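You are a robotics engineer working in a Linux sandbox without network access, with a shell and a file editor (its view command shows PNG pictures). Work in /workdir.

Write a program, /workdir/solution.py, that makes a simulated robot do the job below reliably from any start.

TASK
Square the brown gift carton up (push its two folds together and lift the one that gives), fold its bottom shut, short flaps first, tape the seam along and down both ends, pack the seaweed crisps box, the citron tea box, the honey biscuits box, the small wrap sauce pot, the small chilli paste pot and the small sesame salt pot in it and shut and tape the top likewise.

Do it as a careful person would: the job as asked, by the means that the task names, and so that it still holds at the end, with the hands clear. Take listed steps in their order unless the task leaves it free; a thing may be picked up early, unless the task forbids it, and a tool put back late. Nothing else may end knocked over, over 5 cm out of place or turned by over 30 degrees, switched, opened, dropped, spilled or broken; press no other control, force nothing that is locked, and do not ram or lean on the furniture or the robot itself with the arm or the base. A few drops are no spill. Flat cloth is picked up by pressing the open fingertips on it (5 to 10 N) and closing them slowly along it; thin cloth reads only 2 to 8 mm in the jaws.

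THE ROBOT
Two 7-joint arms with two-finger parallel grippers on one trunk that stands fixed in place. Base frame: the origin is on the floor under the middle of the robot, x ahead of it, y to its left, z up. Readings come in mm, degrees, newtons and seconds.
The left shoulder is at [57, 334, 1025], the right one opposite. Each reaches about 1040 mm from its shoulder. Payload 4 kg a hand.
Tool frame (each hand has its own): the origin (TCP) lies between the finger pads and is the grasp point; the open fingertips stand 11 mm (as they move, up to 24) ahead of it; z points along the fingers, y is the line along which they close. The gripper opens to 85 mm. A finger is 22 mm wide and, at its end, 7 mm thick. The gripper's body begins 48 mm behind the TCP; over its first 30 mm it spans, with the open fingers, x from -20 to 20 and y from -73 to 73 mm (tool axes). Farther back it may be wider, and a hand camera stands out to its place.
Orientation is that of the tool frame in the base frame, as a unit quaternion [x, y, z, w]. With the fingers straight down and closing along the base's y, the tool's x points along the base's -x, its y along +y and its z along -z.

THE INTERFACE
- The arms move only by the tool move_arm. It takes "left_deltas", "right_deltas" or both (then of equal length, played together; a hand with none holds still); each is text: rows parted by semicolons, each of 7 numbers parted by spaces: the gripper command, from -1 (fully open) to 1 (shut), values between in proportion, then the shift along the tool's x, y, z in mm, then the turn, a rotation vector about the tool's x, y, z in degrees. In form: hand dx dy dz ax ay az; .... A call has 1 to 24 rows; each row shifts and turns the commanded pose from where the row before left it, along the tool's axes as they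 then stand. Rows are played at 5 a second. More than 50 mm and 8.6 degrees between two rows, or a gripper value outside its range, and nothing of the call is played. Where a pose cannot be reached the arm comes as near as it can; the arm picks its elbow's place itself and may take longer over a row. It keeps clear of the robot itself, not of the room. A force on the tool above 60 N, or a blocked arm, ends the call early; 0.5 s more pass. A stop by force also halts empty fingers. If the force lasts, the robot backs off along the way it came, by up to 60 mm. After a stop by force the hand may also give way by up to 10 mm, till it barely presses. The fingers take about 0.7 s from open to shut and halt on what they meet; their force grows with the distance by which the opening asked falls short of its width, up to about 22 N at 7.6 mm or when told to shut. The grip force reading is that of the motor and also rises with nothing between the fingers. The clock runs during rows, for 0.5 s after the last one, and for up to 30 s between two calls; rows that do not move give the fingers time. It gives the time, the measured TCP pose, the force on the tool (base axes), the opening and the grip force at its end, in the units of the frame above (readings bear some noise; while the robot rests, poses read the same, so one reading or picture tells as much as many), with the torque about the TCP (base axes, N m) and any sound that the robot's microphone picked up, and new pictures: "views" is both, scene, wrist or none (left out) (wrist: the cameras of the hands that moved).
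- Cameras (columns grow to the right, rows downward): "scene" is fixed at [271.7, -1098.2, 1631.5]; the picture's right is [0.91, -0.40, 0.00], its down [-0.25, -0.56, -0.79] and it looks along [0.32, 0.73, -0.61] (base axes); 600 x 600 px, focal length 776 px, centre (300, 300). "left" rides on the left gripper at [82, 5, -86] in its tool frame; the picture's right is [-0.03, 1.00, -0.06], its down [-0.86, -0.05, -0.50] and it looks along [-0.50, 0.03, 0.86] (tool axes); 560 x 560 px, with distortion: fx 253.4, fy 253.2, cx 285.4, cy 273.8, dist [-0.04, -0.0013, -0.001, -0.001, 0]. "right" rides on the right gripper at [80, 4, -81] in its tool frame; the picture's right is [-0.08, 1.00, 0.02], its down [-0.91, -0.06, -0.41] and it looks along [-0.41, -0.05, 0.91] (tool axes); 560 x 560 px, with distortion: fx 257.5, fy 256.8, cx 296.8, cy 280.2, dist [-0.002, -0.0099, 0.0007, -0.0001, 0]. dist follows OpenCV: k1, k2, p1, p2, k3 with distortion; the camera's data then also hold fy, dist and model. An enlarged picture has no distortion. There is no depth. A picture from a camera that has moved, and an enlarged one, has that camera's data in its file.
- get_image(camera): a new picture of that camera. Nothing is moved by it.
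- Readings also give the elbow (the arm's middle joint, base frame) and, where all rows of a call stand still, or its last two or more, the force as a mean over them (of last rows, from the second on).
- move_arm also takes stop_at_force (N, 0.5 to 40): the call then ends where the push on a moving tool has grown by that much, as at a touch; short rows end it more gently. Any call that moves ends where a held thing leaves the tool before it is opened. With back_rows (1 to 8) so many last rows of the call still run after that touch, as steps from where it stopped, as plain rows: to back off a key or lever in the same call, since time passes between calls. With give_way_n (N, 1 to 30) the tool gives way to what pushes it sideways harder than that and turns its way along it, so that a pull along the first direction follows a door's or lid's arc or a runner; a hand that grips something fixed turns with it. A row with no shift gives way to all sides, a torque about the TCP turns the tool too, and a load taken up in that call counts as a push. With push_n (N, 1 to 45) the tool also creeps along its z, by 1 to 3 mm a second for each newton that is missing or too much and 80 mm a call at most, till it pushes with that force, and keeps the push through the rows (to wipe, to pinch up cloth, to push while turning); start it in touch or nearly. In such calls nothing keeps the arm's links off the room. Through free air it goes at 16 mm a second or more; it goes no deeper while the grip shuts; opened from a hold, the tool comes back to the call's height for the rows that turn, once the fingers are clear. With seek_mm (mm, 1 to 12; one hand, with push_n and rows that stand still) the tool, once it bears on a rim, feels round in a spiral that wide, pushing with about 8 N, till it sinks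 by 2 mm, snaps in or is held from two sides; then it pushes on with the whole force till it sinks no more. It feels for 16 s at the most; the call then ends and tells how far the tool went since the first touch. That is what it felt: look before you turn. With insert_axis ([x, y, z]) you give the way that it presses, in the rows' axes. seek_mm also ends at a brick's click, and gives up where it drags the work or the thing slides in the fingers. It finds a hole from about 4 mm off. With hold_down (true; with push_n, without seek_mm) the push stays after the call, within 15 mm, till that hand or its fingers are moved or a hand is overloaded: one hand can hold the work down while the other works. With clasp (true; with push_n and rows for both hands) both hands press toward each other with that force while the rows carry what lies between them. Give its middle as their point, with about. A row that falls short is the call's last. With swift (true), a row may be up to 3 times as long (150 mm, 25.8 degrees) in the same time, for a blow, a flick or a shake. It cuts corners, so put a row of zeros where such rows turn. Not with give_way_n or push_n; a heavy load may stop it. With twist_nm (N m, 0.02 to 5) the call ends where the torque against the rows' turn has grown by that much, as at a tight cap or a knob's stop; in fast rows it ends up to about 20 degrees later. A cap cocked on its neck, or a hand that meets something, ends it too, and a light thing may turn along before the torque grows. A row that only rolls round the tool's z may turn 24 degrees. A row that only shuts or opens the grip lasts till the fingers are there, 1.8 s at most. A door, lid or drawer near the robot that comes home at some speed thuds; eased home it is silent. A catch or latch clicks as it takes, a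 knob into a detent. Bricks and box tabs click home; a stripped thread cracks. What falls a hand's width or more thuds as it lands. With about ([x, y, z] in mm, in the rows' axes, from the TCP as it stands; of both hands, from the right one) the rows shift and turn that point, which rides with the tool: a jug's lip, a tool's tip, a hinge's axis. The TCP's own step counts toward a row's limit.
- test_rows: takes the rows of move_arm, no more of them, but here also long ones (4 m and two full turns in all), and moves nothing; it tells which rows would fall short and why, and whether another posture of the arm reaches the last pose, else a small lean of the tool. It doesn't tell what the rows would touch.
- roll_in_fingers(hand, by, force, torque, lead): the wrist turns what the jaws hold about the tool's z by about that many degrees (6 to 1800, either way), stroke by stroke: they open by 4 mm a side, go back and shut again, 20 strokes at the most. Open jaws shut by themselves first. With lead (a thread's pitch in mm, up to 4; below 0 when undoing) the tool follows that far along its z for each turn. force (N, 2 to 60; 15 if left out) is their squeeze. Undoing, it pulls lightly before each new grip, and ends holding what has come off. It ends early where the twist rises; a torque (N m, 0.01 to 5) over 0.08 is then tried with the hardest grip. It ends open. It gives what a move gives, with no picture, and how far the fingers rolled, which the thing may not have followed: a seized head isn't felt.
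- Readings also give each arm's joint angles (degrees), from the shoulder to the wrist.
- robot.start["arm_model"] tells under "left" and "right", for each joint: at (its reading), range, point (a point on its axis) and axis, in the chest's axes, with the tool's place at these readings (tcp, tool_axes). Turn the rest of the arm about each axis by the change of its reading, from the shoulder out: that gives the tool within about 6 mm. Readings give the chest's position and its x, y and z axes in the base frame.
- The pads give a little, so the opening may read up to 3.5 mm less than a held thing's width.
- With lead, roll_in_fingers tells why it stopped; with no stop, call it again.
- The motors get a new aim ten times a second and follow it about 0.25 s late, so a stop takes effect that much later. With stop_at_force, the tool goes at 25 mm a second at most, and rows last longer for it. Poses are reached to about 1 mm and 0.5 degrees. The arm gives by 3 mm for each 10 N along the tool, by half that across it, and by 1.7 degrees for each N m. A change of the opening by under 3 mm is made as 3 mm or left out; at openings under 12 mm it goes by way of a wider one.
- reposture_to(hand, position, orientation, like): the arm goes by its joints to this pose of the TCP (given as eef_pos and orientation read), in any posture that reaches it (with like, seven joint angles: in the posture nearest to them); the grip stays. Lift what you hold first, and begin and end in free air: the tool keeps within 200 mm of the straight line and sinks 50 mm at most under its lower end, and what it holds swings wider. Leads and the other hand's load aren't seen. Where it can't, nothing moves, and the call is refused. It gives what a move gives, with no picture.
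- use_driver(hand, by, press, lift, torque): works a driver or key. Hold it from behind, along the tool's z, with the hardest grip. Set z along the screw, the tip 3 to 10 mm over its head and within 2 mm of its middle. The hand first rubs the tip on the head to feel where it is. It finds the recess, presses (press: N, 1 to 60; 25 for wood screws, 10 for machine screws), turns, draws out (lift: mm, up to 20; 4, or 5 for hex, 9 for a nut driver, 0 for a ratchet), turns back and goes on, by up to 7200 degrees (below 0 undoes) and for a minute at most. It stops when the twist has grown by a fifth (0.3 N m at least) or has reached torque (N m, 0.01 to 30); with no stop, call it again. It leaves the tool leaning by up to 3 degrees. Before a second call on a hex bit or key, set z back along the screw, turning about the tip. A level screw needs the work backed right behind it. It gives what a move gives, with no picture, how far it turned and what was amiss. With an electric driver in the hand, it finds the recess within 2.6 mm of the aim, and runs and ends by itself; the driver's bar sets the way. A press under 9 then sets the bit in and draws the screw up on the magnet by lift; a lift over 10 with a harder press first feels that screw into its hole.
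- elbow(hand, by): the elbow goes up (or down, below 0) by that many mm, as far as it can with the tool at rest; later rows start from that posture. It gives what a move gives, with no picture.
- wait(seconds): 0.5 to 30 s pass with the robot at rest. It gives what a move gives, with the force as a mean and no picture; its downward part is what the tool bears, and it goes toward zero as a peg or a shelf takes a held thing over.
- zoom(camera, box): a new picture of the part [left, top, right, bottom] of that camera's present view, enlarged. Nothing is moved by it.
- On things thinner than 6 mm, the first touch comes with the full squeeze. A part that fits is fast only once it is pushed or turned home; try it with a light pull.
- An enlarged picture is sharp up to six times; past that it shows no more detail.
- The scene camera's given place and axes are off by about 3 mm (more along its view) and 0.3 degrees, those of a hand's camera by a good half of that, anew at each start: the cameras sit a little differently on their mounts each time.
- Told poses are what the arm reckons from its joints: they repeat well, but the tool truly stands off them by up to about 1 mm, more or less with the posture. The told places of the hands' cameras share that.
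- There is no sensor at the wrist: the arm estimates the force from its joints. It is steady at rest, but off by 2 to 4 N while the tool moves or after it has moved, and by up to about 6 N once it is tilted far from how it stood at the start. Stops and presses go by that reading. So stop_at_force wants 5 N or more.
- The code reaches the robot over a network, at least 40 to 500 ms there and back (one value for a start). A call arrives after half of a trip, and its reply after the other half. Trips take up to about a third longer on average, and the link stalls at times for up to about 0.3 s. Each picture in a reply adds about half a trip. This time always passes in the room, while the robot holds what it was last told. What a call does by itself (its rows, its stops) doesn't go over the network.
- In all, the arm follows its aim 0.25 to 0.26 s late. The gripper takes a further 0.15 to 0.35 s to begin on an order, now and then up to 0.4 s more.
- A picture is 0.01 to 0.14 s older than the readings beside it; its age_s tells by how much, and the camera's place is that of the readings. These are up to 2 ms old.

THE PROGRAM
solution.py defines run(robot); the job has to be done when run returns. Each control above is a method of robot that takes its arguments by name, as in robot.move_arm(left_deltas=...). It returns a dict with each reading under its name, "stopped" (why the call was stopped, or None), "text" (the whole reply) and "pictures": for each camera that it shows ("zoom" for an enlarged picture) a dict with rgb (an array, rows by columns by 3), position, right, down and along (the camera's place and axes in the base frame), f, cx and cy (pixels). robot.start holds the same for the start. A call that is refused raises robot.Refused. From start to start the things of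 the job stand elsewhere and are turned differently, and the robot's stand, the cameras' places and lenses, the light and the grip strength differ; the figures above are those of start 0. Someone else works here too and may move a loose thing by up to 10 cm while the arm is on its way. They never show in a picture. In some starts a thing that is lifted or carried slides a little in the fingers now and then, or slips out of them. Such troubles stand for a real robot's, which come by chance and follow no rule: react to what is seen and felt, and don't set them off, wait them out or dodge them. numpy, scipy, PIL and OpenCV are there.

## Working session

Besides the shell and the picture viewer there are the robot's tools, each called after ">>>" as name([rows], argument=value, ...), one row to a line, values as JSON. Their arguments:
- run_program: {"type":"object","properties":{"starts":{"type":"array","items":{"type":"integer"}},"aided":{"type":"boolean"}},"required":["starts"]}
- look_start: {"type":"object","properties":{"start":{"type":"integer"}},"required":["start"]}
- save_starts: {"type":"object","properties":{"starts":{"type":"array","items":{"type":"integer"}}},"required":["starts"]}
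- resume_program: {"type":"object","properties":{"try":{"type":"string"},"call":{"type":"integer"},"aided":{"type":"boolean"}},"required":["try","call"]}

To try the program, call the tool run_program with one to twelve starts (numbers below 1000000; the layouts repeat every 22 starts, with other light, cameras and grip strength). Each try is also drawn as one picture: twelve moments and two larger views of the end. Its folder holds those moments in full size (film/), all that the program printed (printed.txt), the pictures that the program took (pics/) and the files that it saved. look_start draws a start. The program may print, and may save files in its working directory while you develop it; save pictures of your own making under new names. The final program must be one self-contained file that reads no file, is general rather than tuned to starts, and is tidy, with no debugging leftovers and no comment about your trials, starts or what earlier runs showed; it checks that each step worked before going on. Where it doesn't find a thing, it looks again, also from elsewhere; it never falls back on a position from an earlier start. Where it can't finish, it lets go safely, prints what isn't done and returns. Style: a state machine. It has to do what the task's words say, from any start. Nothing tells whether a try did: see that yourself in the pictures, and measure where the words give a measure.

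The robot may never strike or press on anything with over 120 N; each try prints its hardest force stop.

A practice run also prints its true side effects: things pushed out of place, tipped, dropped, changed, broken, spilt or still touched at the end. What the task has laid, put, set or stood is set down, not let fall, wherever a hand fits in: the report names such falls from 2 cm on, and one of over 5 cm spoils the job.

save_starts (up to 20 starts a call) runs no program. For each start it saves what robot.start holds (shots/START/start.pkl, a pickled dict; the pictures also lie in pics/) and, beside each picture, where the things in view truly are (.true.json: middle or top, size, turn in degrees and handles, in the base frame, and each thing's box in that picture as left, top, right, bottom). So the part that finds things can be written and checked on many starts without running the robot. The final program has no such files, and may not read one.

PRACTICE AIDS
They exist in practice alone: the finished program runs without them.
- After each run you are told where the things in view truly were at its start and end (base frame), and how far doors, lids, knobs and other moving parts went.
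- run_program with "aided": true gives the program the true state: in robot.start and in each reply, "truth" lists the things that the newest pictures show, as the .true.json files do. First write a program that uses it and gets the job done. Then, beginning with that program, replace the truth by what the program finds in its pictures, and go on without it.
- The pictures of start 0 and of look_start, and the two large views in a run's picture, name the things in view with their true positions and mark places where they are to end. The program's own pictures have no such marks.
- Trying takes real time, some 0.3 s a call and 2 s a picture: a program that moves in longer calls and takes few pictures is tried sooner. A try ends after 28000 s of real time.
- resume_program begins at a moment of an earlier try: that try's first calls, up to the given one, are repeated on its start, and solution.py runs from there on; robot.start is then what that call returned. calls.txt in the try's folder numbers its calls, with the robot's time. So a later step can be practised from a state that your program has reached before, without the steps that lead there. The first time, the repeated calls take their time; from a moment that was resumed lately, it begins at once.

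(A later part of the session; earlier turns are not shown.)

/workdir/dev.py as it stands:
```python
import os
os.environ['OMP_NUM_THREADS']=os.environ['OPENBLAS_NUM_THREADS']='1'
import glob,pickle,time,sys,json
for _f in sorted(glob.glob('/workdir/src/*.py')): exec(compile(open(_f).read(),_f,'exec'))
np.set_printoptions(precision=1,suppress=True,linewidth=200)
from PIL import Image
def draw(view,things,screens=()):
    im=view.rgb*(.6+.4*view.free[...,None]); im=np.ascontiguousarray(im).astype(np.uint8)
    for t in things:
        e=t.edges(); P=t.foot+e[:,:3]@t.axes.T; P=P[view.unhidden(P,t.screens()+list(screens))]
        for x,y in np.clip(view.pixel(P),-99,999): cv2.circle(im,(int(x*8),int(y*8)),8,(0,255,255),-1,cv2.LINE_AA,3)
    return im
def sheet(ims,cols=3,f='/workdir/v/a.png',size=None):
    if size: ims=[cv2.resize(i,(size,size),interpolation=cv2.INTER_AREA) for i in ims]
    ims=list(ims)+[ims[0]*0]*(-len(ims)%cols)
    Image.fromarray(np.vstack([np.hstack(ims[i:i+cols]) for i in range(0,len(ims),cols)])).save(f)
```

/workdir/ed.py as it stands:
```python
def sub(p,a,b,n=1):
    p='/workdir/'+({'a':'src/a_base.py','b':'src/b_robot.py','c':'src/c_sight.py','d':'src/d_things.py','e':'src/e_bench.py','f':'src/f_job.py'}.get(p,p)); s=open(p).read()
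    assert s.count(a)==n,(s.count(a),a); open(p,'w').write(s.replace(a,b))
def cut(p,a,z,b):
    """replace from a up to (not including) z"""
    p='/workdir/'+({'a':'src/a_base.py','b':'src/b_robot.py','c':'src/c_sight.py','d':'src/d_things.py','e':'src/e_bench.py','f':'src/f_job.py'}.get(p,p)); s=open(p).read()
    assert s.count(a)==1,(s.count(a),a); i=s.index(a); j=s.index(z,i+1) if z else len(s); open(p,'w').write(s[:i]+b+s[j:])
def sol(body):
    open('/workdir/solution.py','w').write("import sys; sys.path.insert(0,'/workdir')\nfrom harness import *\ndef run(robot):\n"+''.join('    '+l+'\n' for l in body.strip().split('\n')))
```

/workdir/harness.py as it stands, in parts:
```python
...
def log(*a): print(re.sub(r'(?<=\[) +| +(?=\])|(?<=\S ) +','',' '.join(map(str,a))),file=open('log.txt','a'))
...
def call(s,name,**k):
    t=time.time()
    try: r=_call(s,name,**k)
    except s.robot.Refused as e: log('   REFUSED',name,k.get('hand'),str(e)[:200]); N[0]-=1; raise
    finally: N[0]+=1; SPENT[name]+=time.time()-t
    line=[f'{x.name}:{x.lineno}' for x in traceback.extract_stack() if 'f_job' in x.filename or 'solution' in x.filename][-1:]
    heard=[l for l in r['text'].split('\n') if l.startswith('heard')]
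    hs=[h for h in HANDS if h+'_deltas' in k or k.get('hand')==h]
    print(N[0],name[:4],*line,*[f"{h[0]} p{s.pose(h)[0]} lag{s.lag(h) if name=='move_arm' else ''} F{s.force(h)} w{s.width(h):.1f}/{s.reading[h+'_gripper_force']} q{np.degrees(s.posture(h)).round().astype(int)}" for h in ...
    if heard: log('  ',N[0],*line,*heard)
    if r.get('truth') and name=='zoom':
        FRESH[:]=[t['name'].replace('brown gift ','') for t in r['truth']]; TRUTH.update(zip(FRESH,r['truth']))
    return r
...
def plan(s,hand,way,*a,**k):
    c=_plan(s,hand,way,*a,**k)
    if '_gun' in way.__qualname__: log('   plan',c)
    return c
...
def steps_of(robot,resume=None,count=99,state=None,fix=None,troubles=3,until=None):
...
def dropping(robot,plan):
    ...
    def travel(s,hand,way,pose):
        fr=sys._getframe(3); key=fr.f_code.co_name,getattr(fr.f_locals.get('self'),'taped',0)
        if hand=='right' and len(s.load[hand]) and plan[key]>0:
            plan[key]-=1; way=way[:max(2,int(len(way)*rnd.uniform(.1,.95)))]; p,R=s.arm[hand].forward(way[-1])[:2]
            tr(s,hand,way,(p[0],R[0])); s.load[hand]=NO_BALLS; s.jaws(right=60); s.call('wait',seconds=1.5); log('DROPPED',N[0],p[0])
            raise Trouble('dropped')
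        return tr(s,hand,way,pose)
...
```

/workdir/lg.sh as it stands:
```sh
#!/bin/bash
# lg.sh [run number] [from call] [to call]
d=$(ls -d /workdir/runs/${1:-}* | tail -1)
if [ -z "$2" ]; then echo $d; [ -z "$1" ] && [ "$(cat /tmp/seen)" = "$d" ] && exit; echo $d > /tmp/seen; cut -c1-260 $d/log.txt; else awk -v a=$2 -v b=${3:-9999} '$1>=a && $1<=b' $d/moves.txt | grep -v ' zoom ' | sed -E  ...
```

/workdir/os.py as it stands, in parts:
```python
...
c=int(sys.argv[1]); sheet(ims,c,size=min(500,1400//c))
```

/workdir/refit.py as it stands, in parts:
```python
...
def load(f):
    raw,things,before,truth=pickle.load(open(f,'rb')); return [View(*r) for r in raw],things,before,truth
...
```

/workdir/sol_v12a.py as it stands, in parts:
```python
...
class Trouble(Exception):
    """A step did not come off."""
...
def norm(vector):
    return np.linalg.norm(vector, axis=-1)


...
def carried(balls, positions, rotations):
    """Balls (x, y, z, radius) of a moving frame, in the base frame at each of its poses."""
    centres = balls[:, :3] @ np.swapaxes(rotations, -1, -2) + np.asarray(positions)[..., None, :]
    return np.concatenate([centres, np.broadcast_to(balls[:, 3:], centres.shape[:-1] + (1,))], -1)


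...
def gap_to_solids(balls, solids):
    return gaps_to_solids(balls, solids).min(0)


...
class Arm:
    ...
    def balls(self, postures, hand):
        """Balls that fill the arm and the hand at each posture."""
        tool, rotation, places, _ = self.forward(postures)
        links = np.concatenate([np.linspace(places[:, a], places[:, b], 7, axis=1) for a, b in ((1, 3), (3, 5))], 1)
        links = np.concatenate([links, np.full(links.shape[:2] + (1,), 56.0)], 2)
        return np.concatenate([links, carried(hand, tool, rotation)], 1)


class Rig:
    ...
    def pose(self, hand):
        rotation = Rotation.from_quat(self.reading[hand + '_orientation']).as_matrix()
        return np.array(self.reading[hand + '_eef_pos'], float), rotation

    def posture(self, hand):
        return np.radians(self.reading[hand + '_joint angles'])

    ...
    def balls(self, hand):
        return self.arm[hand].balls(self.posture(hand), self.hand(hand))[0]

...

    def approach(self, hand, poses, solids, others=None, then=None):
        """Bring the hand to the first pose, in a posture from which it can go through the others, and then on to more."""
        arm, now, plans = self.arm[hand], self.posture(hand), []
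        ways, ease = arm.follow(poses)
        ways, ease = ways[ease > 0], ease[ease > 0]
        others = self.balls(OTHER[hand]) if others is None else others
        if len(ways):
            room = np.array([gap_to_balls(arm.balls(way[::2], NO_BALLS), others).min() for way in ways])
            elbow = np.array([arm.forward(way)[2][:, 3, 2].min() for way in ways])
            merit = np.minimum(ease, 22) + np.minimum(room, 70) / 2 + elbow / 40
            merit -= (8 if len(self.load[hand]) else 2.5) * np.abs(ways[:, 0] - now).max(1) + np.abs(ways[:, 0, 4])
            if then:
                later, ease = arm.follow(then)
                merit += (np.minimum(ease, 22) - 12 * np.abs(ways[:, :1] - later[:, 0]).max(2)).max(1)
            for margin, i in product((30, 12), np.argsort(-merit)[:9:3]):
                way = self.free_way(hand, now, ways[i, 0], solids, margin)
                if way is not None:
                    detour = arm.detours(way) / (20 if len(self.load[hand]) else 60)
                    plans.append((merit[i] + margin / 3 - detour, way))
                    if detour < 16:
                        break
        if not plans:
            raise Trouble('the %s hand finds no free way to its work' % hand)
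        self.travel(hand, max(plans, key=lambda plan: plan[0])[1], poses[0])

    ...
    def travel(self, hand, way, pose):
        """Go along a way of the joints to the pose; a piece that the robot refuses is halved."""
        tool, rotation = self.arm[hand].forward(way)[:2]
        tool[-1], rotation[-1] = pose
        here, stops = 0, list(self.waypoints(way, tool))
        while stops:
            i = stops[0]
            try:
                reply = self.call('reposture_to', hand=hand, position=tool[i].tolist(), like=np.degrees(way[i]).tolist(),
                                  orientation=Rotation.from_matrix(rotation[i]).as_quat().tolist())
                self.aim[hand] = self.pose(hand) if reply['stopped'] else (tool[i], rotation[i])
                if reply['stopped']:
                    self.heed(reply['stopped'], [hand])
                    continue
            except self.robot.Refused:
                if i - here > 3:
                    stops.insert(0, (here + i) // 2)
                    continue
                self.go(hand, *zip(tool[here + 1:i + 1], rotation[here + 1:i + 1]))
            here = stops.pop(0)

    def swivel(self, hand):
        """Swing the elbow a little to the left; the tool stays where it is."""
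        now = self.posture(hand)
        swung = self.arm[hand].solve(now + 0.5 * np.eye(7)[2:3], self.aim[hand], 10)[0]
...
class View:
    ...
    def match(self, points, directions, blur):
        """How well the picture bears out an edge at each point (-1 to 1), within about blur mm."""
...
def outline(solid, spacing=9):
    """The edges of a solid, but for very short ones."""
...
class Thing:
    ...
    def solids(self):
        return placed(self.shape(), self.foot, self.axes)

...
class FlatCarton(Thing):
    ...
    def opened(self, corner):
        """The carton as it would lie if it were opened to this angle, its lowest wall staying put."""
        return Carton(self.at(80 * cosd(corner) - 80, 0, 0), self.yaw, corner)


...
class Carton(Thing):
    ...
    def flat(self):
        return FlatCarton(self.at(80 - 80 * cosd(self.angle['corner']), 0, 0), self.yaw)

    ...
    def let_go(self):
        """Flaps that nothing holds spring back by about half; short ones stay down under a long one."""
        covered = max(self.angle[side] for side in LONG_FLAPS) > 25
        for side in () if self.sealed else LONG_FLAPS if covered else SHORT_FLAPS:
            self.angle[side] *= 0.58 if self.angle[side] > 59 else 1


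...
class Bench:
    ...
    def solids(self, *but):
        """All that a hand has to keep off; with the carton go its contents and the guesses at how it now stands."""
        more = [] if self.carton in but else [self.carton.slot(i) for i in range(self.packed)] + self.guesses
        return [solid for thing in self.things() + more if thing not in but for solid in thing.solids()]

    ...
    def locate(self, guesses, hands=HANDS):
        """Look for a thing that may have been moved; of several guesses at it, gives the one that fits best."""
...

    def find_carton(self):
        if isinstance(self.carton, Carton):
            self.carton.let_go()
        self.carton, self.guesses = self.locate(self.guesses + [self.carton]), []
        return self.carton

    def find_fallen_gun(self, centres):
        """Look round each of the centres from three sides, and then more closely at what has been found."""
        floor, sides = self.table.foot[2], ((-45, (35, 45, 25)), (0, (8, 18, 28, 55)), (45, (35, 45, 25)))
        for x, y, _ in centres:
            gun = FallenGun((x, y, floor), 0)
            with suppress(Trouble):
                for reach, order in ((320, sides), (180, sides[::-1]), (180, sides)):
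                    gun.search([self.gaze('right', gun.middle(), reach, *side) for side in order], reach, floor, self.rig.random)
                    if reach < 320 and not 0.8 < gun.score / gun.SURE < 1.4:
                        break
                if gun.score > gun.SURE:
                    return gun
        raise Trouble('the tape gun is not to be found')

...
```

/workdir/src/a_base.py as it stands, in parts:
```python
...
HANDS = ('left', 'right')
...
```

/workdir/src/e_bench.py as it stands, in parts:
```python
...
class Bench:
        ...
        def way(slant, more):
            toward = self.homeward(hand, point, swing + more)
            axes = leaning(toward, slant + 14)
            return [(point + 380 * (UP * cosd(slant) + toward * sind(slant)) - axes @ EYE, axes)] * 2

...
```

```bash
cd /workdir && ./py - <<'EOF'
from ed import *
cut('b','''    def approach(self, hand, poses, solids, others=None, then=None):''','''        arm, now, plans =''',
'''    def approach(self, hand, poses, solids, others=None, then=None):
        """Bring the hand to the first pose; where the robot picks another posture than asked, the way is planned anew."""
        for _ in range(4):
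            if self.travel(hand, self.way_to(hand, poses, solids, others, then), poses[0]):
                return
        if norm(self.aim[hand][0] - poses[0][0]) > 1:
            raise Trouble('the %s arm does not keep to its way' % hand)

    def way_to(self, hand, poses, solids, others, then):
        """A way to the first pose, in a posture from which the arm can go through the others, and then on to more."""
''')
sub('b','''        self.travel(hand, max(plans, key=lambda plan: plan[0])[1], poses[0])''','''        return max(plans, key=lambda plan: plan[0])[1]''')
sub('b','''"""Go along a way of the joints to the pose; a piece that the robot refuses is halved."""''','''"""Go along a way of the joints to the pose, and tell whether the arm kept to it; a refused piece is halved."""''')
sub('b','''            here = stops.pop(0)
''','''            here = stops.pop(0)
            if np.abs(self.posture(hand) - way[here]).max() > 0.2:
                return False
        return True
''')
cut('e','''    def find_carton(self):''','''    def find_fallen_gun''','''    def find_carton(self):
        """Look for the carton as it should stand; till it is taped, a knock may also have skewed it."""
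        carton = self.carton
        if isinstance(carton, Carton):
            carton.let_go()
        try:
            self.carton = self.locate(self.guesses + [carton])
        except Trouble:
            if not isinstance(carton, Carton) or carton.floored or carton.sealed:
                raise
            self.carton = self.locate([carton.flat().opened(corner) for corner in range(14, 120, 15)])
        self.guesses = []
        return self.carton

''')
sub('harness.py','''    if heard: log(''','''    if name=='reposture_to' and not r['stopped']:
        d=np.abs(np.degrees(s.posture(k['hand']))-k['like']).max()
        if d>5: log('  ',N[0],'STRAY %.0f'%d,k['hand'],*line,np.round(k['like']),np.degrees(s.posture(k['hand'])).round())
    if heard: log(''')
sub('harness.py','fr=sys._getframe(3)','fr=sys._getframe(3)')
sol("""
def fix(job):
    r=job.rig; r.reading.update(robot.start); r.aim={h:r.pose(h) for h in HANDS}; r.opening=dict(left=30,right=30); N[0]=94
steps_of(robot,('078_start110',84),state='!roll_over',fix=fix,until='take_gun')
""")
EOF
```

```text
(no output)
```

>>> resume_program(try="077_start110", call=92, aided=true)

```text
start 110: the program ran to its end; ended at 558 s after 121 calls; force stops 0; side effects: gift carton back bottom is still touched; gift carton front bottom is still touched; picture: runs/083_start110/film.png
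truly, at the start (base frame, mm): brown gift carton middle [706.0, -230.0, 738.0], turned -92.0 degrees; seaweed crisps box middle [714.0, 94.0, 758.0], turned -153.0 degrees; brown gift carton inside top [667.0, -229.0, 820.0], turned -92.0 degrees; citron tea box middle [692.0, 20.0, 758.0], turned 162.0 degrees; honey biscuits box middle [742.0, 186.0, 758.0], turned 159.0 degrees; small wrap sauce pot middle [634.0, 134.0, 758.0], turned 110.0 degrees; small chilli paste pot middle [665.0, 199.0, 758.0], turned 37.0 degrees; small sesame salt pot middle [613.0, 52.0, 758.0], turned 158.0 degrees; brown gift carton left bottom flap middle [625.0, -202.0, 745.0], turned to 0.0 degrees (shut 90.0, open 0.0); brown gift carton front bottom flap middle [620.0, -227.0, 738.0], turned to 0.0 degrees (shut 90.0, open 0.0); goods tray middle [682.0, 112.0, 742.0], turned 169.0 degrees; brown gift carton back bottom flap middle [614.0, -387.0, 748.0], turned to 0.0 degrees (shut 90.0, open 0.0); brown gift carton right bottom flap middle [617.0, -412.0, 741.0], turned to -0.0 degrees (shut 90.0, open 0.0); brown gift carton left wall middle [707.0, -205.0, 745.0], turned to 2.0 degrees (shut 90.0, open 0.0); brown gift carton back wall middle [701.0, -390.0, 748.0], turned to 178.0 degrees (shut 90.0, open 0.0); brown gift carton right wall middle [700.0, -415.0, 741.0], turned to 2.0 degrees (shut 90.0, open 0.0)
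truly, at the end (base frame, mm): brown gift carton middle [583.0, -229.0, 863.0], turned -91.0 degrees; seaweed crisps box middle [714.0, 94.0, 758.0], turned -153.0 degrees; brown gift carton inside top [665.0, -230.0, 902.0], turned -91.0 degrees; citron tea box middle [691.0, 24.0, 758.0], turned 164.0 degrees; honey biscuits box middle [742.0, 186.0, 758.0], turned 159.0 degrees; small wrap sauce pot middle [634.0, 134.0, 758.0], turned 110.0 degrees; small chilli paste pot middle [665.0, 199.0, 758.0], turned 37.0 degrees; small sesame salt pot middle [613.0, 52.0, 758.0], turned 158.0 degrees; brown gift carton left bottom flap middle [664.0, -167.0, 905.0], turned to 89.7 degrees (shut 90.0, open 0.0); brown gift carton front bottom flap middle [624.0, -229.0, 908.0], turned to 89.9 degrees (shut 90.0, open 0.0); brown gift carton back bottom flap middle [706.0, -237.0, 908.0], turned to 90.0 degrees (shut 90.0, open 0.0); brown gift carton left wall middle [666.0, -127.0, 863.0], turned to 87.6 degrees (shut 90.0, open 0.0); brown gift carton right bottom flap middle [665.0, -300.0, 905.0], turned to 89.7 degrees (shut 90.0, open 0.0); brown gift carton back wall middle [746.0, -238.0, 863.0], turned to 92.4 degrees (shut 90.0, open 0.0); brown gift carton right wall middle [663.0, -340.0, 863.0], turned to 87.6 degrees (shut 90.0, open 0.0); brown gift carton left top flap middle [666.0, -127.0, 780.0], turned to -0.0 degrees (shut 90.0, open 0.0)
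truly, parts that move: brown gift carton left bottom flap turns from 90 (shut) to 0 (open) degrees: 0 at the start, 0 to 91.9 on the way, 89.7 at the end; brown gift carton front bottom flap turns from 90 (shut) to 0 (open) degrees: 0 at the start, -1.5 to 89.9 on the way, 89.9 at the end; brown gift carton back bottom flap turns from 90 (shut) to 0 (open) degrees: 0 at the start, 0 to 90.3 on the way, 90 at the end; brown gift carton right bottom flap turns from 90 (shut) to 0 (open) degrees: -0 at the start, -0 to 91.1 on the way, 89.7 at the end; brown gift carton left wall turns from 90 (shut) to 0 (open) degrees: 2 at the start, 2 to 135 on the way, 87.6 at the end; brown gift carton back wall turns from 90 (shut) to 0 (open) degrees: 178 at the start, 45 to 178 on the way, 92.4 at the end; brown gift carton right wall turns from 90 (shut) to 0 (open) degrees: 2 at the start, 2 to 135 on the way, 87.6 at the end; brown gift carton right top flap turns from 90 (shut) to 0 (open) degrees: -0 at the start, -0 to -0 on the way, -0 at the end
```

```bash
cd /workdir && ./lg.sh
```

```text
/workdir/runs/083_start110
94 !ROLL_OVER t=249 real=8
94 INSPECT t=249 real=8
   113 locate carton [649.7 -235. 735.3] -2.0 s=0.11 l=2 r=6 n=-6 c=83 err [-90.3 -30. 15.1] bb=1.6 lw=51.7 rw=51.7
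   117 locate carton [742.4 -205.2 735.3] -85.9 s=0.40 r=-2 n=-7 f=6 c=51 err [2.4 -0.2 -2.3] bb=1.6 lw=51.7 rw=51.7
117 SQUARE_UP t=314 real=79
   125 confirm carton [751.9 -200.8 735.3] -84.2 s=0.22 r=-2 n=-7 f=6 c=51 err [11.9 4.2 -2.3] bb=1.6 lw=51.7 rw=51.7
134 INSPECT t=373 real=141
   142 locate carton [737.7 -145.6 735.3] -85.3 s=0.32 l=2 r=5 n=-7 f=4 c=86 err [-0.8 5.9 -1.4] bb=1.6 lw=91.7 rw=91.7
142 ROLL_OVER t=390 real=161
   149 confirm carton [672. -158.9 735.3] -89.6 s=0.21 l=2 r=5 n=-7 f=4 c=86 err [-66.5 -7.4 -1.4] bb=1.6 lw=91.7 rw=91.7
FAILED 149 Trouble('the carton is not where it was') roll_over:257 carry:296 g:54 confirm:130
149 !ROLL_OVER t=411 real=178
149 INSPECT t=411 real=178
   152 STRAY 9 right inspect:62 [-62. 26. -72. 123. 18. 4. 15.] [-62. 27. -73. 123. 27. 4. 6.]
   156 locate carton [737.8 -145.1 735.3] -85.3 s=0.34 l=2 r=2 n=-7 f=4 c=86 err [-0.7 6.4 -1.4] bb=1.6 lw=91.7 rw=91.7
156 ROLL_OVER t=426 real=190
   163 confirm carton [672.5 -159.3 735.3] -89.6 s=0.19 l=2 r=2 n=-7 f=4 c=86 err [-66. -7.8 -1.4] bb=1.6 lw=91.7 rw=91.7
169 INSPECT t=458 real=225
   177 locate carton [662.2 -236.4 735.3] -90.0 s=0.36 n=-2 f=2 c=90 err [2.2 -0.9 -1.7] lw=90.7 rw=90.7
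177 FOLD_SHORT_FLAPS t=473 real=239
   183 confirm carton [661.7 -238. 735.3] -90.3 s=0.32 n=-2 f=2 c=90 err [1.7 -2.5 -1.7] lw=90.7 rw=90.7
188 FOLD_LONG_FLAPS t=502 real=268
   192 confirm carton [663.2 -233. 735.3] -90.0 s=0.26 l=90 r=90 n=-2 f=2 c=90 err [3.2 -1. -1.7] lb=90.9 rb=90.8 lw=89.4 rw=89.4
215 TAKE_GUN t=558 real=344
```

```bash
cd /workdir && cat > t1.py <<'EOF'
from dev import *
out=[]
for d in sorted(glob.glob('runs/06[459]_*')+glob.glob('runs/07[35]_*')+glob.glob('runs/083*')):
    for l in open(d+'/log.txt'):
        m=re.match(r'(\d+) SQUARE_UP',l)
        if m:
            job,_=pickle.load(open(d+'/ck_%03d.pkl'%int(m[1]),'rb')); c=job.carton
            if not isinstance(c,Carton): continue
            b=c.flat().opened(135); P=np.vstack([outline(s,12) for s in b.solids()])[:,:4]*(1,1,1,0)
            B=carried(b.balls(),b.foot,b.axes)
            out.append((round(gap_to_solids(P,job.solids(c,job.table))),round(gap_to_solids(B,job.solids(c,job.table))),d[5:]))
print(sorted(out)[:20])
EOF
./py t1.py; ./py - <<'EOF'
from ed import *
sub('harness.py',"log('   REFUSED',name,k.get('hand'),str(e)[:200])","log('   REFUSED',name,k.get('hand'),*([np.degrees(s.posture(k['hand'])).round(),np.round(k['like'])] if 'no way' in str(e) else [str(e)[:200]]))")
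EOF
```

```text
[(-3, -6, '073_start87'), (8, 9, '073_start89'), (9, 14, '083_start110'), (13, 25, '065_start59'), (16, 49, '065_start65'), (21, 22, '069_start67'), (26, 52, '073_start103'), (27, 43, '069_start82'), (28, 36, '065_start57'), (29, 29, '065_start49'), (30, 30, '075_start93'), (30, 44, '073_start104'), (31, 31, '064_start27'), (31, 31, '069_start83'), (33, 34, '065_start47'), (34, 34, '073_start91'), (34, 40, '073_start101'), (38, 38, '064_start36'), (38, 51, '069_start77'), (39, 41, '064_start34')]
```

```bash
cd /workdir && ./py - <<'EOF'
from ed import *
sol("steps_of(robot,troubles=10)")
EOF
rm -f runs/06[4-9]*/pics/*.png; df -h . | tail -1
```

```text
/dev/vda        252G   20G   62G  24% /
```

>>> run_program(starts=[121,122,123,124,125,126,127,128,129,130,131], aided=true)

```text
start 121: the program ran to its end; ended at 1263 s after 479 calls; force stops 0; side effects: none; picture: runs/084_start121/film.png
truly, at the start (base frame, mm): brown gift carton middle [685.0, -283.0, 745.0], turned -112.0 degrees; seaweed crisps box middle [799.0, 54.0, 765.0], turned 89.0 degrees; brown gift carton inside top [649.0, -269.0, 827.0], turned -112.0 degrees; citron tea box middle [715.0, 46.0, 765.0], turned -54.0 degrees; honey biscuits box middle [622.0, 28.0, 765.0], turned 100.0 degrees; small wrap sauce pot middle [713.0, -57.0, 765.0], turned -65.0 degrees; small chilli paste pot middle [641.0, -47.0, 765.0], turned 47.0 degrees; small sesame salt pot middle [797.0, -29.0, 765.0], turned -39.0 degrees; goods tray middle [718.0, 3.0, 749.0], turned -85.0 degrees; brown gift carton back bottom flap middle [546.0, -400.0, 755.0], turned to 0.0 degrees (shut 90.0, open 0.0); brown gift carton front bottom flap middle [605.0, -251.0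, 745.0], turned to 0.0 degrees (shut 90.0, open 0.0); brown gift carton left bottom flap middle [618.0, -230.0, 752.0], turned to 0.0 degrees (shut 90.0, open 0.0); brown gift carton right bottom flap middle [540.0, -425.0, 748.0], turned to -0.0 degrees (shut 90.0, open 0.0); brown gift carton back wall middle [626.0, -432.0, 755.0], turned to 178.0 degrees (shut 90.0, open 0.0); brown gift carton left wall middle [695.0, -260.0, 752.0], turned to 2.0 degrees (shut 90.0, open 0.0); brown gift carton right wall middle [617.0, -455.0, 748.0], turned to 2.0 degrees (shut 90.0, open 0.0)
truly, at the end (base frame, mm): brown gift carton middle [745.0, -325.0, 791.0], turned -92.0 degrees; seaweed crisps box middle [658.0, -385.0, 805.0], turned -2.0 degrees; citron tea box middle [662.0, -265.0, 805.0], turned -2.0 degrees; honey biscuits box middle [660.0, -325.0, 801.0], turned -2.0 degrees; small wrap sauce pot middle [663.0, -326.0, 765.0], turned -140.0 degrees; small chilli paste pot middle [662.0, -266.0, 769.0], turned 10.0 degrees; brown gift carton right top flap middle [660.0, -392.0, 833.0], turned to 90.0 degrees (shut 90.0, open 0.0); brown gift carton back top flap middle [622.0, -327.0, 836.0], turned to 90.3 degrees (shut 90.0, open 0.0); brown gift carton right wall middle [660.0, -433.0, 791.0], turned to 88.0 degrees (shut 90.0, open 0.0); brown gift carton back wall middle [581.0, -326.0, 791.0], turned to 92.0 degrees (shut 90.0, open 0.0); red tape gun middle [649.0, -645.0, 772.0], turned -29.0 degrees; brown gift carton front top flap middle [704.0, -324.0, 836.0], turned to 90.3 degrees (shut 90.0, open 0.0); brown gift carton left top flap middle [666.0, -260.0, 833.0], turned to 90.0 degrees (shut 90.0, open 0.0)
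truly, parts that move: brown gift carton back bottom flap turns from 90 (shut) to 0 (open) degrees: 0 at the start, 0 to 90.3 on the way, 90 at the end; brown gift carton front bottom flap turns from 90 (shut) to 0 (open) degrees: 0 at the start, -0.4 to 90.3 on the way, 90 at the end; brown gift carton left bottom flap turns from 90 (shut) to 0 (open) degrees: 0 at the start, 0 to 91.9 on the way, 89.7 at the end; brown gift carton right bottom flap turns from 90 (shut) to 0 (open) degrees: -0 at the start, -0 to 91.7 on the way, 89.7 at the end; brown gift carton back wall turns from 90 (shut) to 0 (open) degrees: 178 at the start, 45 to 178 on the way, 92 at the end; brown gift carton left wall turns from 90 (shut) to 0 (open) degrees: 2 at the start, 2 to 90.9 on the way, 88 at the end; brown gift carton right wall turns from 90 (shut) to 0 (open) degrees: 2 at the start, 2 to 135 on the way, 88 at the end; brown gift carton right top flap turns from 90 (shut) to 0 (open) degrees: -0 at the start, -0 to 91.7 on the way, 90 at the end

start 122: the program ran to its end; ended at 1291 s after 557 calls; force stops 0; side effects: none; picture: runs/084_start122/film.png
truly, at the start (base frame, mm): brown gift carton middle [654.0, -175.0, 739.0], turned -71.0 degrees; seaweed crisps box middle [630.0, 192.0, 759.0], turned 29.0 degrees; brown gift carton inside top [617.0, -188.0, 820.0], turned -71.0 degrees; citron tea box middle [643.0, 108.0, 759.0], turned -21.0 degrees; honey biscuits box middle [646.0, 34.0, 759.0], turned -4.0 degrees; small wrap sauce pot middle [554.0, 78.0, 759.0], turned -7.0 degrees; small chilli paste pot middle [536.0, 157.0, 759.0], turned 1.0 degrees; small sesame salt pot middle [564.0, 9.0, 759.0], turned 171.0 degrees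; brown gift carton left bottom flap middle [568.0, -179.0, 745.0], turned to 0.0 degrees (shut 90.0, open 0.0); brown gift carton front bottom flap middle [573.0, -204.0, 739.0], turned to 0.0 degrees (shut 90.0, open 0.0); brown gift carton left wall middle [646.0, -152.0, 745.0], turned to 2.0 degrees (shut 90.0, open 0.0); brown gift carton back bottom flap middle [625.0, -355.0, 748.0], turned to 0.0 degrees (shut 90.0, open 0.0); goods tray middle [600.0, 101.0, 743.0], turned -171.0 degrees; brown gift carton right bottom flap middle [637.0, -377.0, 741.0], turned to -0.0 degrees (shut 90.0, open 0.0); brown gift carton back wall middle [707.0, -326.0, 748.0], turned to 178.0 degrees (shut 90.0, open 0.0); brown gift carton left top flap middle [724.0, -125.0, 745.0], turned to 0.0 degrees (shut 90.0, open 0.0)
truly, at the end (base frame, mm): brown gift carton middle [737.0, -248.0, 784.0], turned -92.0 degrees; seaweed crisps box middle [653.0, -304.0, 798.0], turned -3.0 degrees; brown gift carton inside top [655.0, -245.0, 745.0], turned -92.0 degrees; citron tea box middle [658.0, -187.0, 798.0], turned -3.0 degrees; honey biscuits box middle [655.0, -247.0, 796.0], turned -2.0 degrees; small wrap sauce pot middle [656.0, -189.0, 762.0], turned -85.0 degrees; small chilli paste pot middle [653.0, -305.0, 762.0], turned -87.0 degrees; small sesame salt pot middle [656.0, -246.0, 760.0], turned 170.0 degrees; brown gift carton right top flap middle [652.0, -314.0, 826.0], turned to 90.0 degrees (shut 90.0, open 0.0); brown gift carton right wall middle [651.0, -354.0, 784.0], turned to 87.9 degrees (shut 90.0, open 0.0); brown gift carton back top flap middle [614.0, -249.0, 830.0], turned to 90.3 degrees (shut 90.0, open 0.0); brown gift carton back wall middle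 [573.0, -247.0, 784.0], turned to 92.1 degrees (shut 90.0, open 0.0)
truly, parts that move: brown gift carton left bottom flap turns from 90 (shut) to 0 (open) degrees: 0 at the start, 0 to 91.8 on the way, 89.7 at the end; brown gift carton front bottom flap turns from 90 (shut) to 0 (open) degrees: 0 at the start, -0.5 to 90.3 on the way, 90 at the end; brown gift carton left wall turns from 90 (shut) to 0 (open) degrees: 2 at the start, 2 to 91.6 on the way, 87.9 at the end; brown gift carton back bottom flap turns from 90 (shut) to 0 (open) degrees: 0 at the start, 0 to 90.3 on the way, 90 at the end; brown gift carton right bottom flap turns from 90 (shut) to 0 (open) degrees: -0 at the start, -0 to 91.6 on the way, 89.7 at the end; brown gift carton back wall turns from 90 (shut) to 0 (open) degrees: 178 at the start, 45 to 178 on the way, 92.1 at the end; brown gift carton left top flap turns from 90 (shut) to 0 (open) degrees: 0 at the start, 0 to 92.4 on the way, 90 at the end; brown gift carton right wall turns from 90 (shut) to 0 (open) degrees: 2 at the start, 2 to 135 on the way, 87.9 at the end

start 123: the program ran to its end; ended at 1413 s after 510 calls; force stops 0; side effects: none; picture: runs/084_start123/film.png
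truly, at the start (base frame, mm): brown gift carton middle [646.0, -16.0, 739.0], turned -79.0 degrees; seaweed crisps box middle [583.0, 181.0, 759.0], turned 112.0 degrees; brown gift carton inside top [607.0, -24.0, 820.0], turned -79.0 degrees; citron tea box middle [748.0, 171.0, 759.0], turned -89.0 degrees; honey biscuits box middle [648.0, 179.0, 759.0], turned 108.0 degrees; small wrap sauce pot middle [592.0, 265.0, 759.0], turned 16.0 degrees; small chilli paste pot middle [762.0, 264.0, 759.0], turned 179.0 degrees; small sesame salt pot middle [686.0, 263.0, 759.0], turned -40.0 degrees; brown gift carton front bottom flap middle [561.0, -33.0, 739.0], turned to 0.0 degrees (shut 90.0, open 0.0); brown gift carton left bottom flap middle [560.0, -7.0, 745.0], turned to 0.0 degrees (shut 90.0, open 0.0); brown gift carton back bottom flap middle [592.0, -189.0, 748.0], turned to 0.0 degrees (shut 90.0, open 0.0); brown gift carton right bottom flap middle [600.0, -213.0, 741.0], turned to -0.0 degrees (shut 90.0, open 0.0); brown gift carton left wall middle [641.0, 9.0, 745.0], turned to 2.0 degrees (shut 90.0, open 0.0); brown gift carton back wall middle [676.0, -173.0, 748.0], turned to 178.0 degrees (shut 90.0, open 0.0); brown gift carton right wall middle [681.0, -198.0, 741.0], turned to 2.0 degrees (shut 90.0, open 0.0); brown gift carton left top flap middle [722.0, 25.0, 745.0], turned to 0.0 degrees (shut 90.0, open 0.0)
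truly, at the end (base frame, mm): brown gift carton middle [737.0, -73.0, 784.0], turned -81.0 degrees; seaweed crisps box middle [666.0, -147.0, 798.0], turned 9.0 degrees; brown gift carton inside top [656.0, -86.0, 745.0], turned -81.0 degrees; citron tea box middle [656.0, -89.0, 794.0], turned -172.0 degrees; honey biscuits box middle [646.0, -30.0, 798.0], turned -172.0 degrees; small wrap sauce pot middle [647.0, -26.0, 762.0], turned 79.0 degrees; small chilli paste pot middle [666.0, -151.0, 762.0], turned 87.0 degrees; small sesame salt pot middle [656.0, -89.0, 758.0], turned 50.0 degrees
truly, parts that move: brown gift carton front bottom flap turns from 90 (shut) to 0 (open) degrees: 0 at the start, -1.5 to 90.3 on the way, 90 at the end; brown gift carton left bottom flap turns from 90 (shut) to 0 (open) degrees: 0 at the start, 0 to 92.2 on the way, 89.7 at the end; brown gift carton back bottom flap turns from 90 (shut) to 0 (open) degrees: 0 at the start, 0 to 90.3 on the way, 90 at the end; brown gift carton right bottom flap turns from 90 (shut) to 0 (open) degrees: -0 at the start, -0 to 90.7 on the way, 89.7 at the end; brown gift carton left wall turns from 90 (shut) to 0 (open) degrees: 2 at the start, 2 to 90.7 on the way, 88 at the end; brown gift carton back wall turns from 90 (shut) to 0 (open) degrees: 178 at the start, 45 to 178 on the way, 92 at the end; brown gift carton right wall turns from 90 (shut) to 0 (open) degrees: 2 at the start, 2 to 135 on the way, 88 at the end; brown gift carton left top flap turns from 90 (shut) to 0 (open) degrees: 0 at the start, 0 to 92.4 on the way, 90 at the end

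start 124: the program ran to its end; ended at 1371 s after 553 calls; force stops 0; side effects: none; picture: runs/084_start124/film.png
truly, at the start (base frame, mm): brown gift carton middle [681.0, -175.0, 733.0], turned -86.0 degrees; seaweed crisps box middle [611.0, 87.0, 753.0], turned -14.0 degrees; brown gift carton inside top [642.0, -177.0, 814.0], turned -86.0 degrees; citron tea box middle [665.0, 224.0, 753.0], turned -102.0 degrees; honey biscuits box middle [648.0, 145.0, 753.0], turned -5.0 degrees; small wrap sauce pot middle [729.0, 109.0, 753.0], turned 18.0 degrees; small chilli paste pot middle [746.0, 195.0, 753.0], turned 172.0 degrees; small sesame salt pot middle [692.0, 34.0, 753.0], turned -120.0 degrees; goods tray middle [677.0, 141.0, 737.0], turned -22.0 degrees; brown gift carton left bottom flap middle [597.0, -155.0, 739.0], turned to 0.0 degrees (shut 90.0, open 0.0); brown gift carton front bottom flap middle [595.0, -180.0, 733.0], turned to 0.0 degrees (shut 90.0, open 0.0); brown gift carton left wall middle [680.0, -150.0, 739.0], turned to 2.0 degrees (shut 90.0, open 0.0); brown gift carton back bottom flap middle [605.0, -340.0, 742.0], turned to 0.0 degrees (shut 90.0, open 0.0); brown gift carton right bottom flap middle [611.0, -365.0, 735.0], turned to -0.0 degrees (shut 90.0, open 0.0)
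truly, at the end (base frame, mm): brown gift carton middle [736.0, -222.0, 778.0], turned -91.0 degrees; seaweed crisps box middle [653.0, -222.0, 788.0], turned 178.0 degrees; citron tea box middle [653.0, -280.0, 792.0], turned 178.0 degrees; honey biscuits box middle [655.0, -166.0, 792.0], turned -2.0 degrees; small wrap sauce pot middle [655.0, -160.0, 756.0], turned 94.0 degrees; small chilli paste pot middle [651.0, -288.0, 756.0], turned -27.0 degrees; small sesame salt pot middle [656.0, -223.0, 752.0], turned 122.0 degrees; brown gift carton right top flap middle [652.0, -289.0, 820.0], turned to 90.0 degrees (shut 90.0, open 0.0); brown gift carton right wall middle [652.0, -329.0, 778.0], turned to 88.0 degrees (shut 90.0, open 0.0); brown gift carton back top flap middle [613.0, -225.0, 824.0], turned to 90.3 degrees (shut 90.0, open 0.0)
truly, parts that move: brown gift carton left bottom flap turns from 90 (shut) to 0 (open) degrees: 0 at the start, 0 to 91.2 on the way, 89.7 at the end; brown gift carton front bottom flap turns from 90 (shut) to 0 (open) degrees: 0 at the start, -0.2 to 90.3 on the way, 90 at the end; brown gift carton left wall turns from 90 (shut) to 0 (open) degrees: 2 at the start, 2 to 89.9 on the way, 88 at the end; brown gift carton back bottom flap turns from 90 (shut) to 0 (open) degrees: 0 at the start, 0 to 90.3 on the way, 90 at the end; brown gift carton right bottom flap turns from 90 (shut) to 0 (open) degrees: -0 at the start, -0 to 91.4 on the way, 89.7 at the end; brown gift carton right wall turns from 90 (shut) to 0 (open) degrees: 2 at the start, 2 to 135 on the way, 88 at the end; brown gift carton back wall turns from 90 (shut) to 0 (open) degrees: 178 at the start, 45 to 178 on the way, 92.1 at the end; brown gift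 carton right top flap turns from 90 (shut) to 0 (open) degrees: -0 at the start, -0 to 92.1 on the way, 90 at the end

start 125: the program ran to its end; ended at 1356 s after 534 calls; force stops 0; side effects: none; picture: runs/084_start125/film.png
truly, at the start (base frame, mm): brown gift carton middle [662.0, -56.0, 737.0], turned -101.0 degrees; seaweed crisps box middle [763.0, 211.0, 757.0], turned -83.0 degrees; brown gift carton inside top [623.0, -48.0, 819.0], turned -101.0 degrees; citron tea box middle [608.0, 213.0, 757.0], turned 91.0 degrees; honey biscuits box middle [682.0, 228.0, 757.0], turned 9.0 degrees; small wrap sauce pot middle [592.0, 117.0, 757.0], turned -13.0 degrees; small chilli paste pot middle [779.0, 123.0, 757.0], turned 145.0 degrees; small sesame salt pot middle [676.0, 145.0, 757.0], turned 70.0 degrees; brown gift carton back bottom flap middle [546.0, -196.0, 746.0], turned to 0.0 degrees (shut 90.0, open 0.0); brown gift carton right bottom flap middle [545.0, -221.0, 740.0], turned to -0.0 degrees (shut 90.0, open 0.0); brown gift carton back wall middle [630.0, -213.0, 746.0], turned to 178.0 degrees (shut 90.0, open 0.0); brown gift carton front bottom flap middle [577.0, -39.0, 737.0], turned to 0.0 degrees (shut 90.0, open 0.0); brown gift carton right wall middle [625.0, -238.0, 740.0], turned to 2.0 degrees (shut 90.0, open 0.0); brown gift carton left bottom flap middle [586.0, -15.0, 744.0], turned to 0.0 degrees (shut 90.0, open 0.0); brown gift carton left wall middle [667.0, -31.0, 744.0], turned to 2.0 degrees (shut 90.0, open 0.0); brown gift carton back top flap middle [715.0, -230.0, 746.0], turned to 0.0 degrees (shut 90.0, open 0.0)
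truly, at the end (base frame, mm): brown gift carton middle [750.0, -119.0, 783.0], turned -82.0 degrees; seaweed crisps box middle [668.0, -133.0, 793.0], turned -172.0 degrees; citron tea box middle [660.0, -74.0, 796.0], turned -172.0 degrees; honey biscuits box middle [677.0, -191.0, 796.0], turned 8.0 degrees; small wrap sauce pot middle [670.0, -132.0, 757.0], turned -101.0 degrees; small sesame salt pot middle [677.0, -192.0, 760.0], turned -28.0 degrees
truly, parts that move: brown gift carton back bottom flap turns from 90 (shut) to 0 (open) degrees: 0 at the start, 0 to 90.3 on the way, 90 at the end; brown gift carton right bottom flap turns from 90 (shut) to 0 (open) degrees: -0 at the start, -0 to 90.7 on the way, 89.7 at the end; brown gift carton back wall turns from 90 (shut) to 0 (open) degrees: 178 at the start, 45 to 178 on the way, 92 at the end; brown gift carton front bottom flap turns from 90 (shut) to 0 (open) degrees: 0 at the start, -0.5 to 90.3 on the way, 90 at the end; brown gift carton right wall turns from 90 (shut) to 0 (open) degrees: 2 at the start, 2 to 135 on the way, 88 at the end; brown gift carton left bottom flap turns from 90 (shut) to 0 (open) degrees: 0 at the start, 0 to 91.8 on the way, 89.7 at the end; brown gift carton left wall turns from 90 (shut) to 0 (open) degrees: 2 at the start, 2 to 90.7 on the way, 88 at the end; brown gift carton back top flap turns from 90 (shut) to 0 (open) degrees: 0 at the start, -0.1 to 90.3 on the way, 90.3 at the end

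start 126: the program ran to its end; ended at 1250 s after 497 calls; force stops 0; side effects: none; picture: runs/084_start126/film.png
truly, at the start (base frame, mm): brown gift carton middle [653.0, -242.0, 745.0], turned -118.0 degrees; seaweed crisps box middle [761.0, -25.0, 765.0], turned -118.0 degrees; brown gift carton inside top [618.0, -223.0, 826.0], turned -118.0 degrees; citron tea box middle [669.0, -2.0, 765.0], turned -154.0 degrees; honey biscuits box middle [592.0, -8.0, 765.0], turned -85.0 degrees; small wrap sauce pot middle [671.0, 75.0, 765.0], turned -144.0 degrees; small chilli paste pot middle [595.0, 72.0, 765.0], turned -139.0 degrees; small sesame salt pot middle [759.0, 58.0, 765.0], turned 12.0 degrees; brown gift carton back bottom flap middle [501.0, -342.0, 754.0], turned to 0.0 degrees (shut 90.0, open 0.0); goods tray middle [681.0, 27.0, 749.0], turned 84.0 degrees; brown gift carton right bottom flap middle [493.0, -366.0, 747.0], turned to -0.0 degrees (shut 90.0, open 0.0); brown gift carton back wall middle [578.0, -383.0, 754.0], turned to 178.0 degrees (shut 90.0, open 0.0); brown gift carton front bottom flap middle [576.0, -201.0, 745.0], turned to 0.0 degrees (shut 90.0, open 0.0); brown gift carton left bottom flap middle [592.0, -181.0, 751.0], turned to 0.0 degrees (shut 90.0, open 0.0); brown gift carton right wall middle [566.0, -405.0, 747.0], turned to 2.0 degrees (shut 90.0, open 0.0); brown gift carton left wall middle [664.0, -219.0, 751.0], turned to 2.0 degrees (shut 90.0, open 0.0)
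truly, at the end (base frame, mm): brown gift carton middle [725.0, -279.0, 790.0], turned -92.0 degrees; seaweed crisps box middle [643.0, -280.0, 802.0], turned 178.0 degrees; brown gift carton inside top [643.0, -276.0, 751.0], turned -92.0 degrees; citron tea box middle [642.0, -336.0, 804.0], turned -2.0 degrees; honey biscuits box middle [645.0, -219.0, 804.0], turned -2.0 degrees; small wrap sauce pot middle [642.0, -338.0, 768.0], turned 44.0 degrees; small chilli paste pot middle [645.0, -218.0, 768.0], turned -174.0 degrees; small sesame salt pot middle [644.0, -278.0, 766.0], turned -119.0 degrees; brown gift carton right top flap middle [640.0, -345.0, 832.0], turned to 90.0 degrees (shut 90.0, open 0.0); brown gift carton right wall middle [639.0, -385.0, 790.0], turned to 88.0 degrees (shut 90.0, open 0.0); brown gift carton back top flap middle [602.0, -280.0, 836.0], turned to 90.3 degrees (shut 90.0, open 0.0); brown gift carton back wall middle [561.0, -279.0, 790.0], turned to 92.0 degrees (shut 90.0, open 0.0); red tape gun middle [676.0, -586.0, 772.0], turned 26.0 degrees; brown gift carton front top flap middle [684.0, -277.0, 836.0], turned to 90.3 degrees (shut 90.0, open 0.0); brown gift carton right bottom flap middle [640.0, -345.0, 748.0], turned to 89.7 degrees (shut 90.0, open 0.0)
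truly, parts that move: brown gift carton back bottom flap turns from 90 (shut) to 0 (open) degrees: 0 at the start, 0 to 90.3 on the way, 90 at the end; brown gift carton right bottom flap turns from 90 (shut) to 0 (open) degrees: -0 at the start, -0 to 92.7 on the way, 89.7 at the end; brown gift carton back wall turns from 90 (shut) to 0 (open) degrees: 178 at the start, 45 to 178 on the way, 92 at the end; brown gift carton front bottom flap turns from 90 (shut) to 0 (open) degrees: 0 at the start, -0.2 to 90.3 on the way, 90 at the end; brown gift carton left bottom flap turns from 90 (shut) to 0 (open) degrees: 0 at the start, 0 to 92.4 on the way, 89.7 at the end; brown gift carton right wall turns from 90 (shut) to 0 (open) degrees: 2 at the start, 2 to 135 on the way, 88 at the end; brown gift carton left wall turns from 90 (shut) to 0 (open) degrees: 2 at the start, 2 to 91.1 on the way, 88 at the end; brown gift carton right top flap turns from 90 (shut) to 0 (open) degrees: -0 at the start, -0 to 92.4 on the way, 90 at the end

start 127: the program ran to its end; ended at 1242 s after 543 calls; force stops 0; side effects: none; picture: runs/084_start127/film.png
truly, at the start (base frame, mm): brown gift carton middle [656.0, -323.0, 744.0], turned -98.0 degrees; seaweed crisps box middle [758.0, 35.0, 765.0], turned 90.0 degrees; brown gift carton inside top [617.0, -317.0, 826.0], turned -98.0 degrees; citron tea box middle [763.0, -40.0, 765.0], turned 7.0 degrees; honey biscuits box middle [771.0, -100.0, 765.0], turned 7.0 degrees; small wrap sauce pot middle [698.0, -133.0, 765.0], turned 27.0 degrees; small chilli paste pot middle [666.0, -54.0, 765.0], turned 65.0 degrees; small sesame salt pot middle [662.0, 26.0, 765.0], turned 43.0 degrees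; brown gift carton back bottom flap middle [548.0, -469.0, 754.0], turned to 0.0 degrees (shut 90.0, open 0.0); brown gift carton back wall middle [633.0, -481.0, 754.0], turned to 178.0 degrees (shut 90.0, open 0.0); brown gift carton front bottom flap middle [570.0, -310.0, 744.0], turned to 0.0 degrees (shut 90.0, open 0.0); brown gift carton left bottom flap middle [578.0, -286.0, 751.0], turned to 0.0 degrees (shut 90.0, open 0.0); brown gift carton left wall middle [659.0, -298.0, 751.0], turned to 2.0 degrees (shut 90.0, open 0.0); brown gift carton back top flap middle [719.0, -493.0, 754.0], turned to 0.0 degrees (shut 90.0, open 0.0); brown gift carton front top flap middle [741.0, -335.0, 744.0], turned to 0.0 degrees (shut 90.0, open 0.0); brown gift carton left top flap middle [741.0, -309.0, 751.0], turned to 0.0 degrees (shut 90.0, open 0.0)
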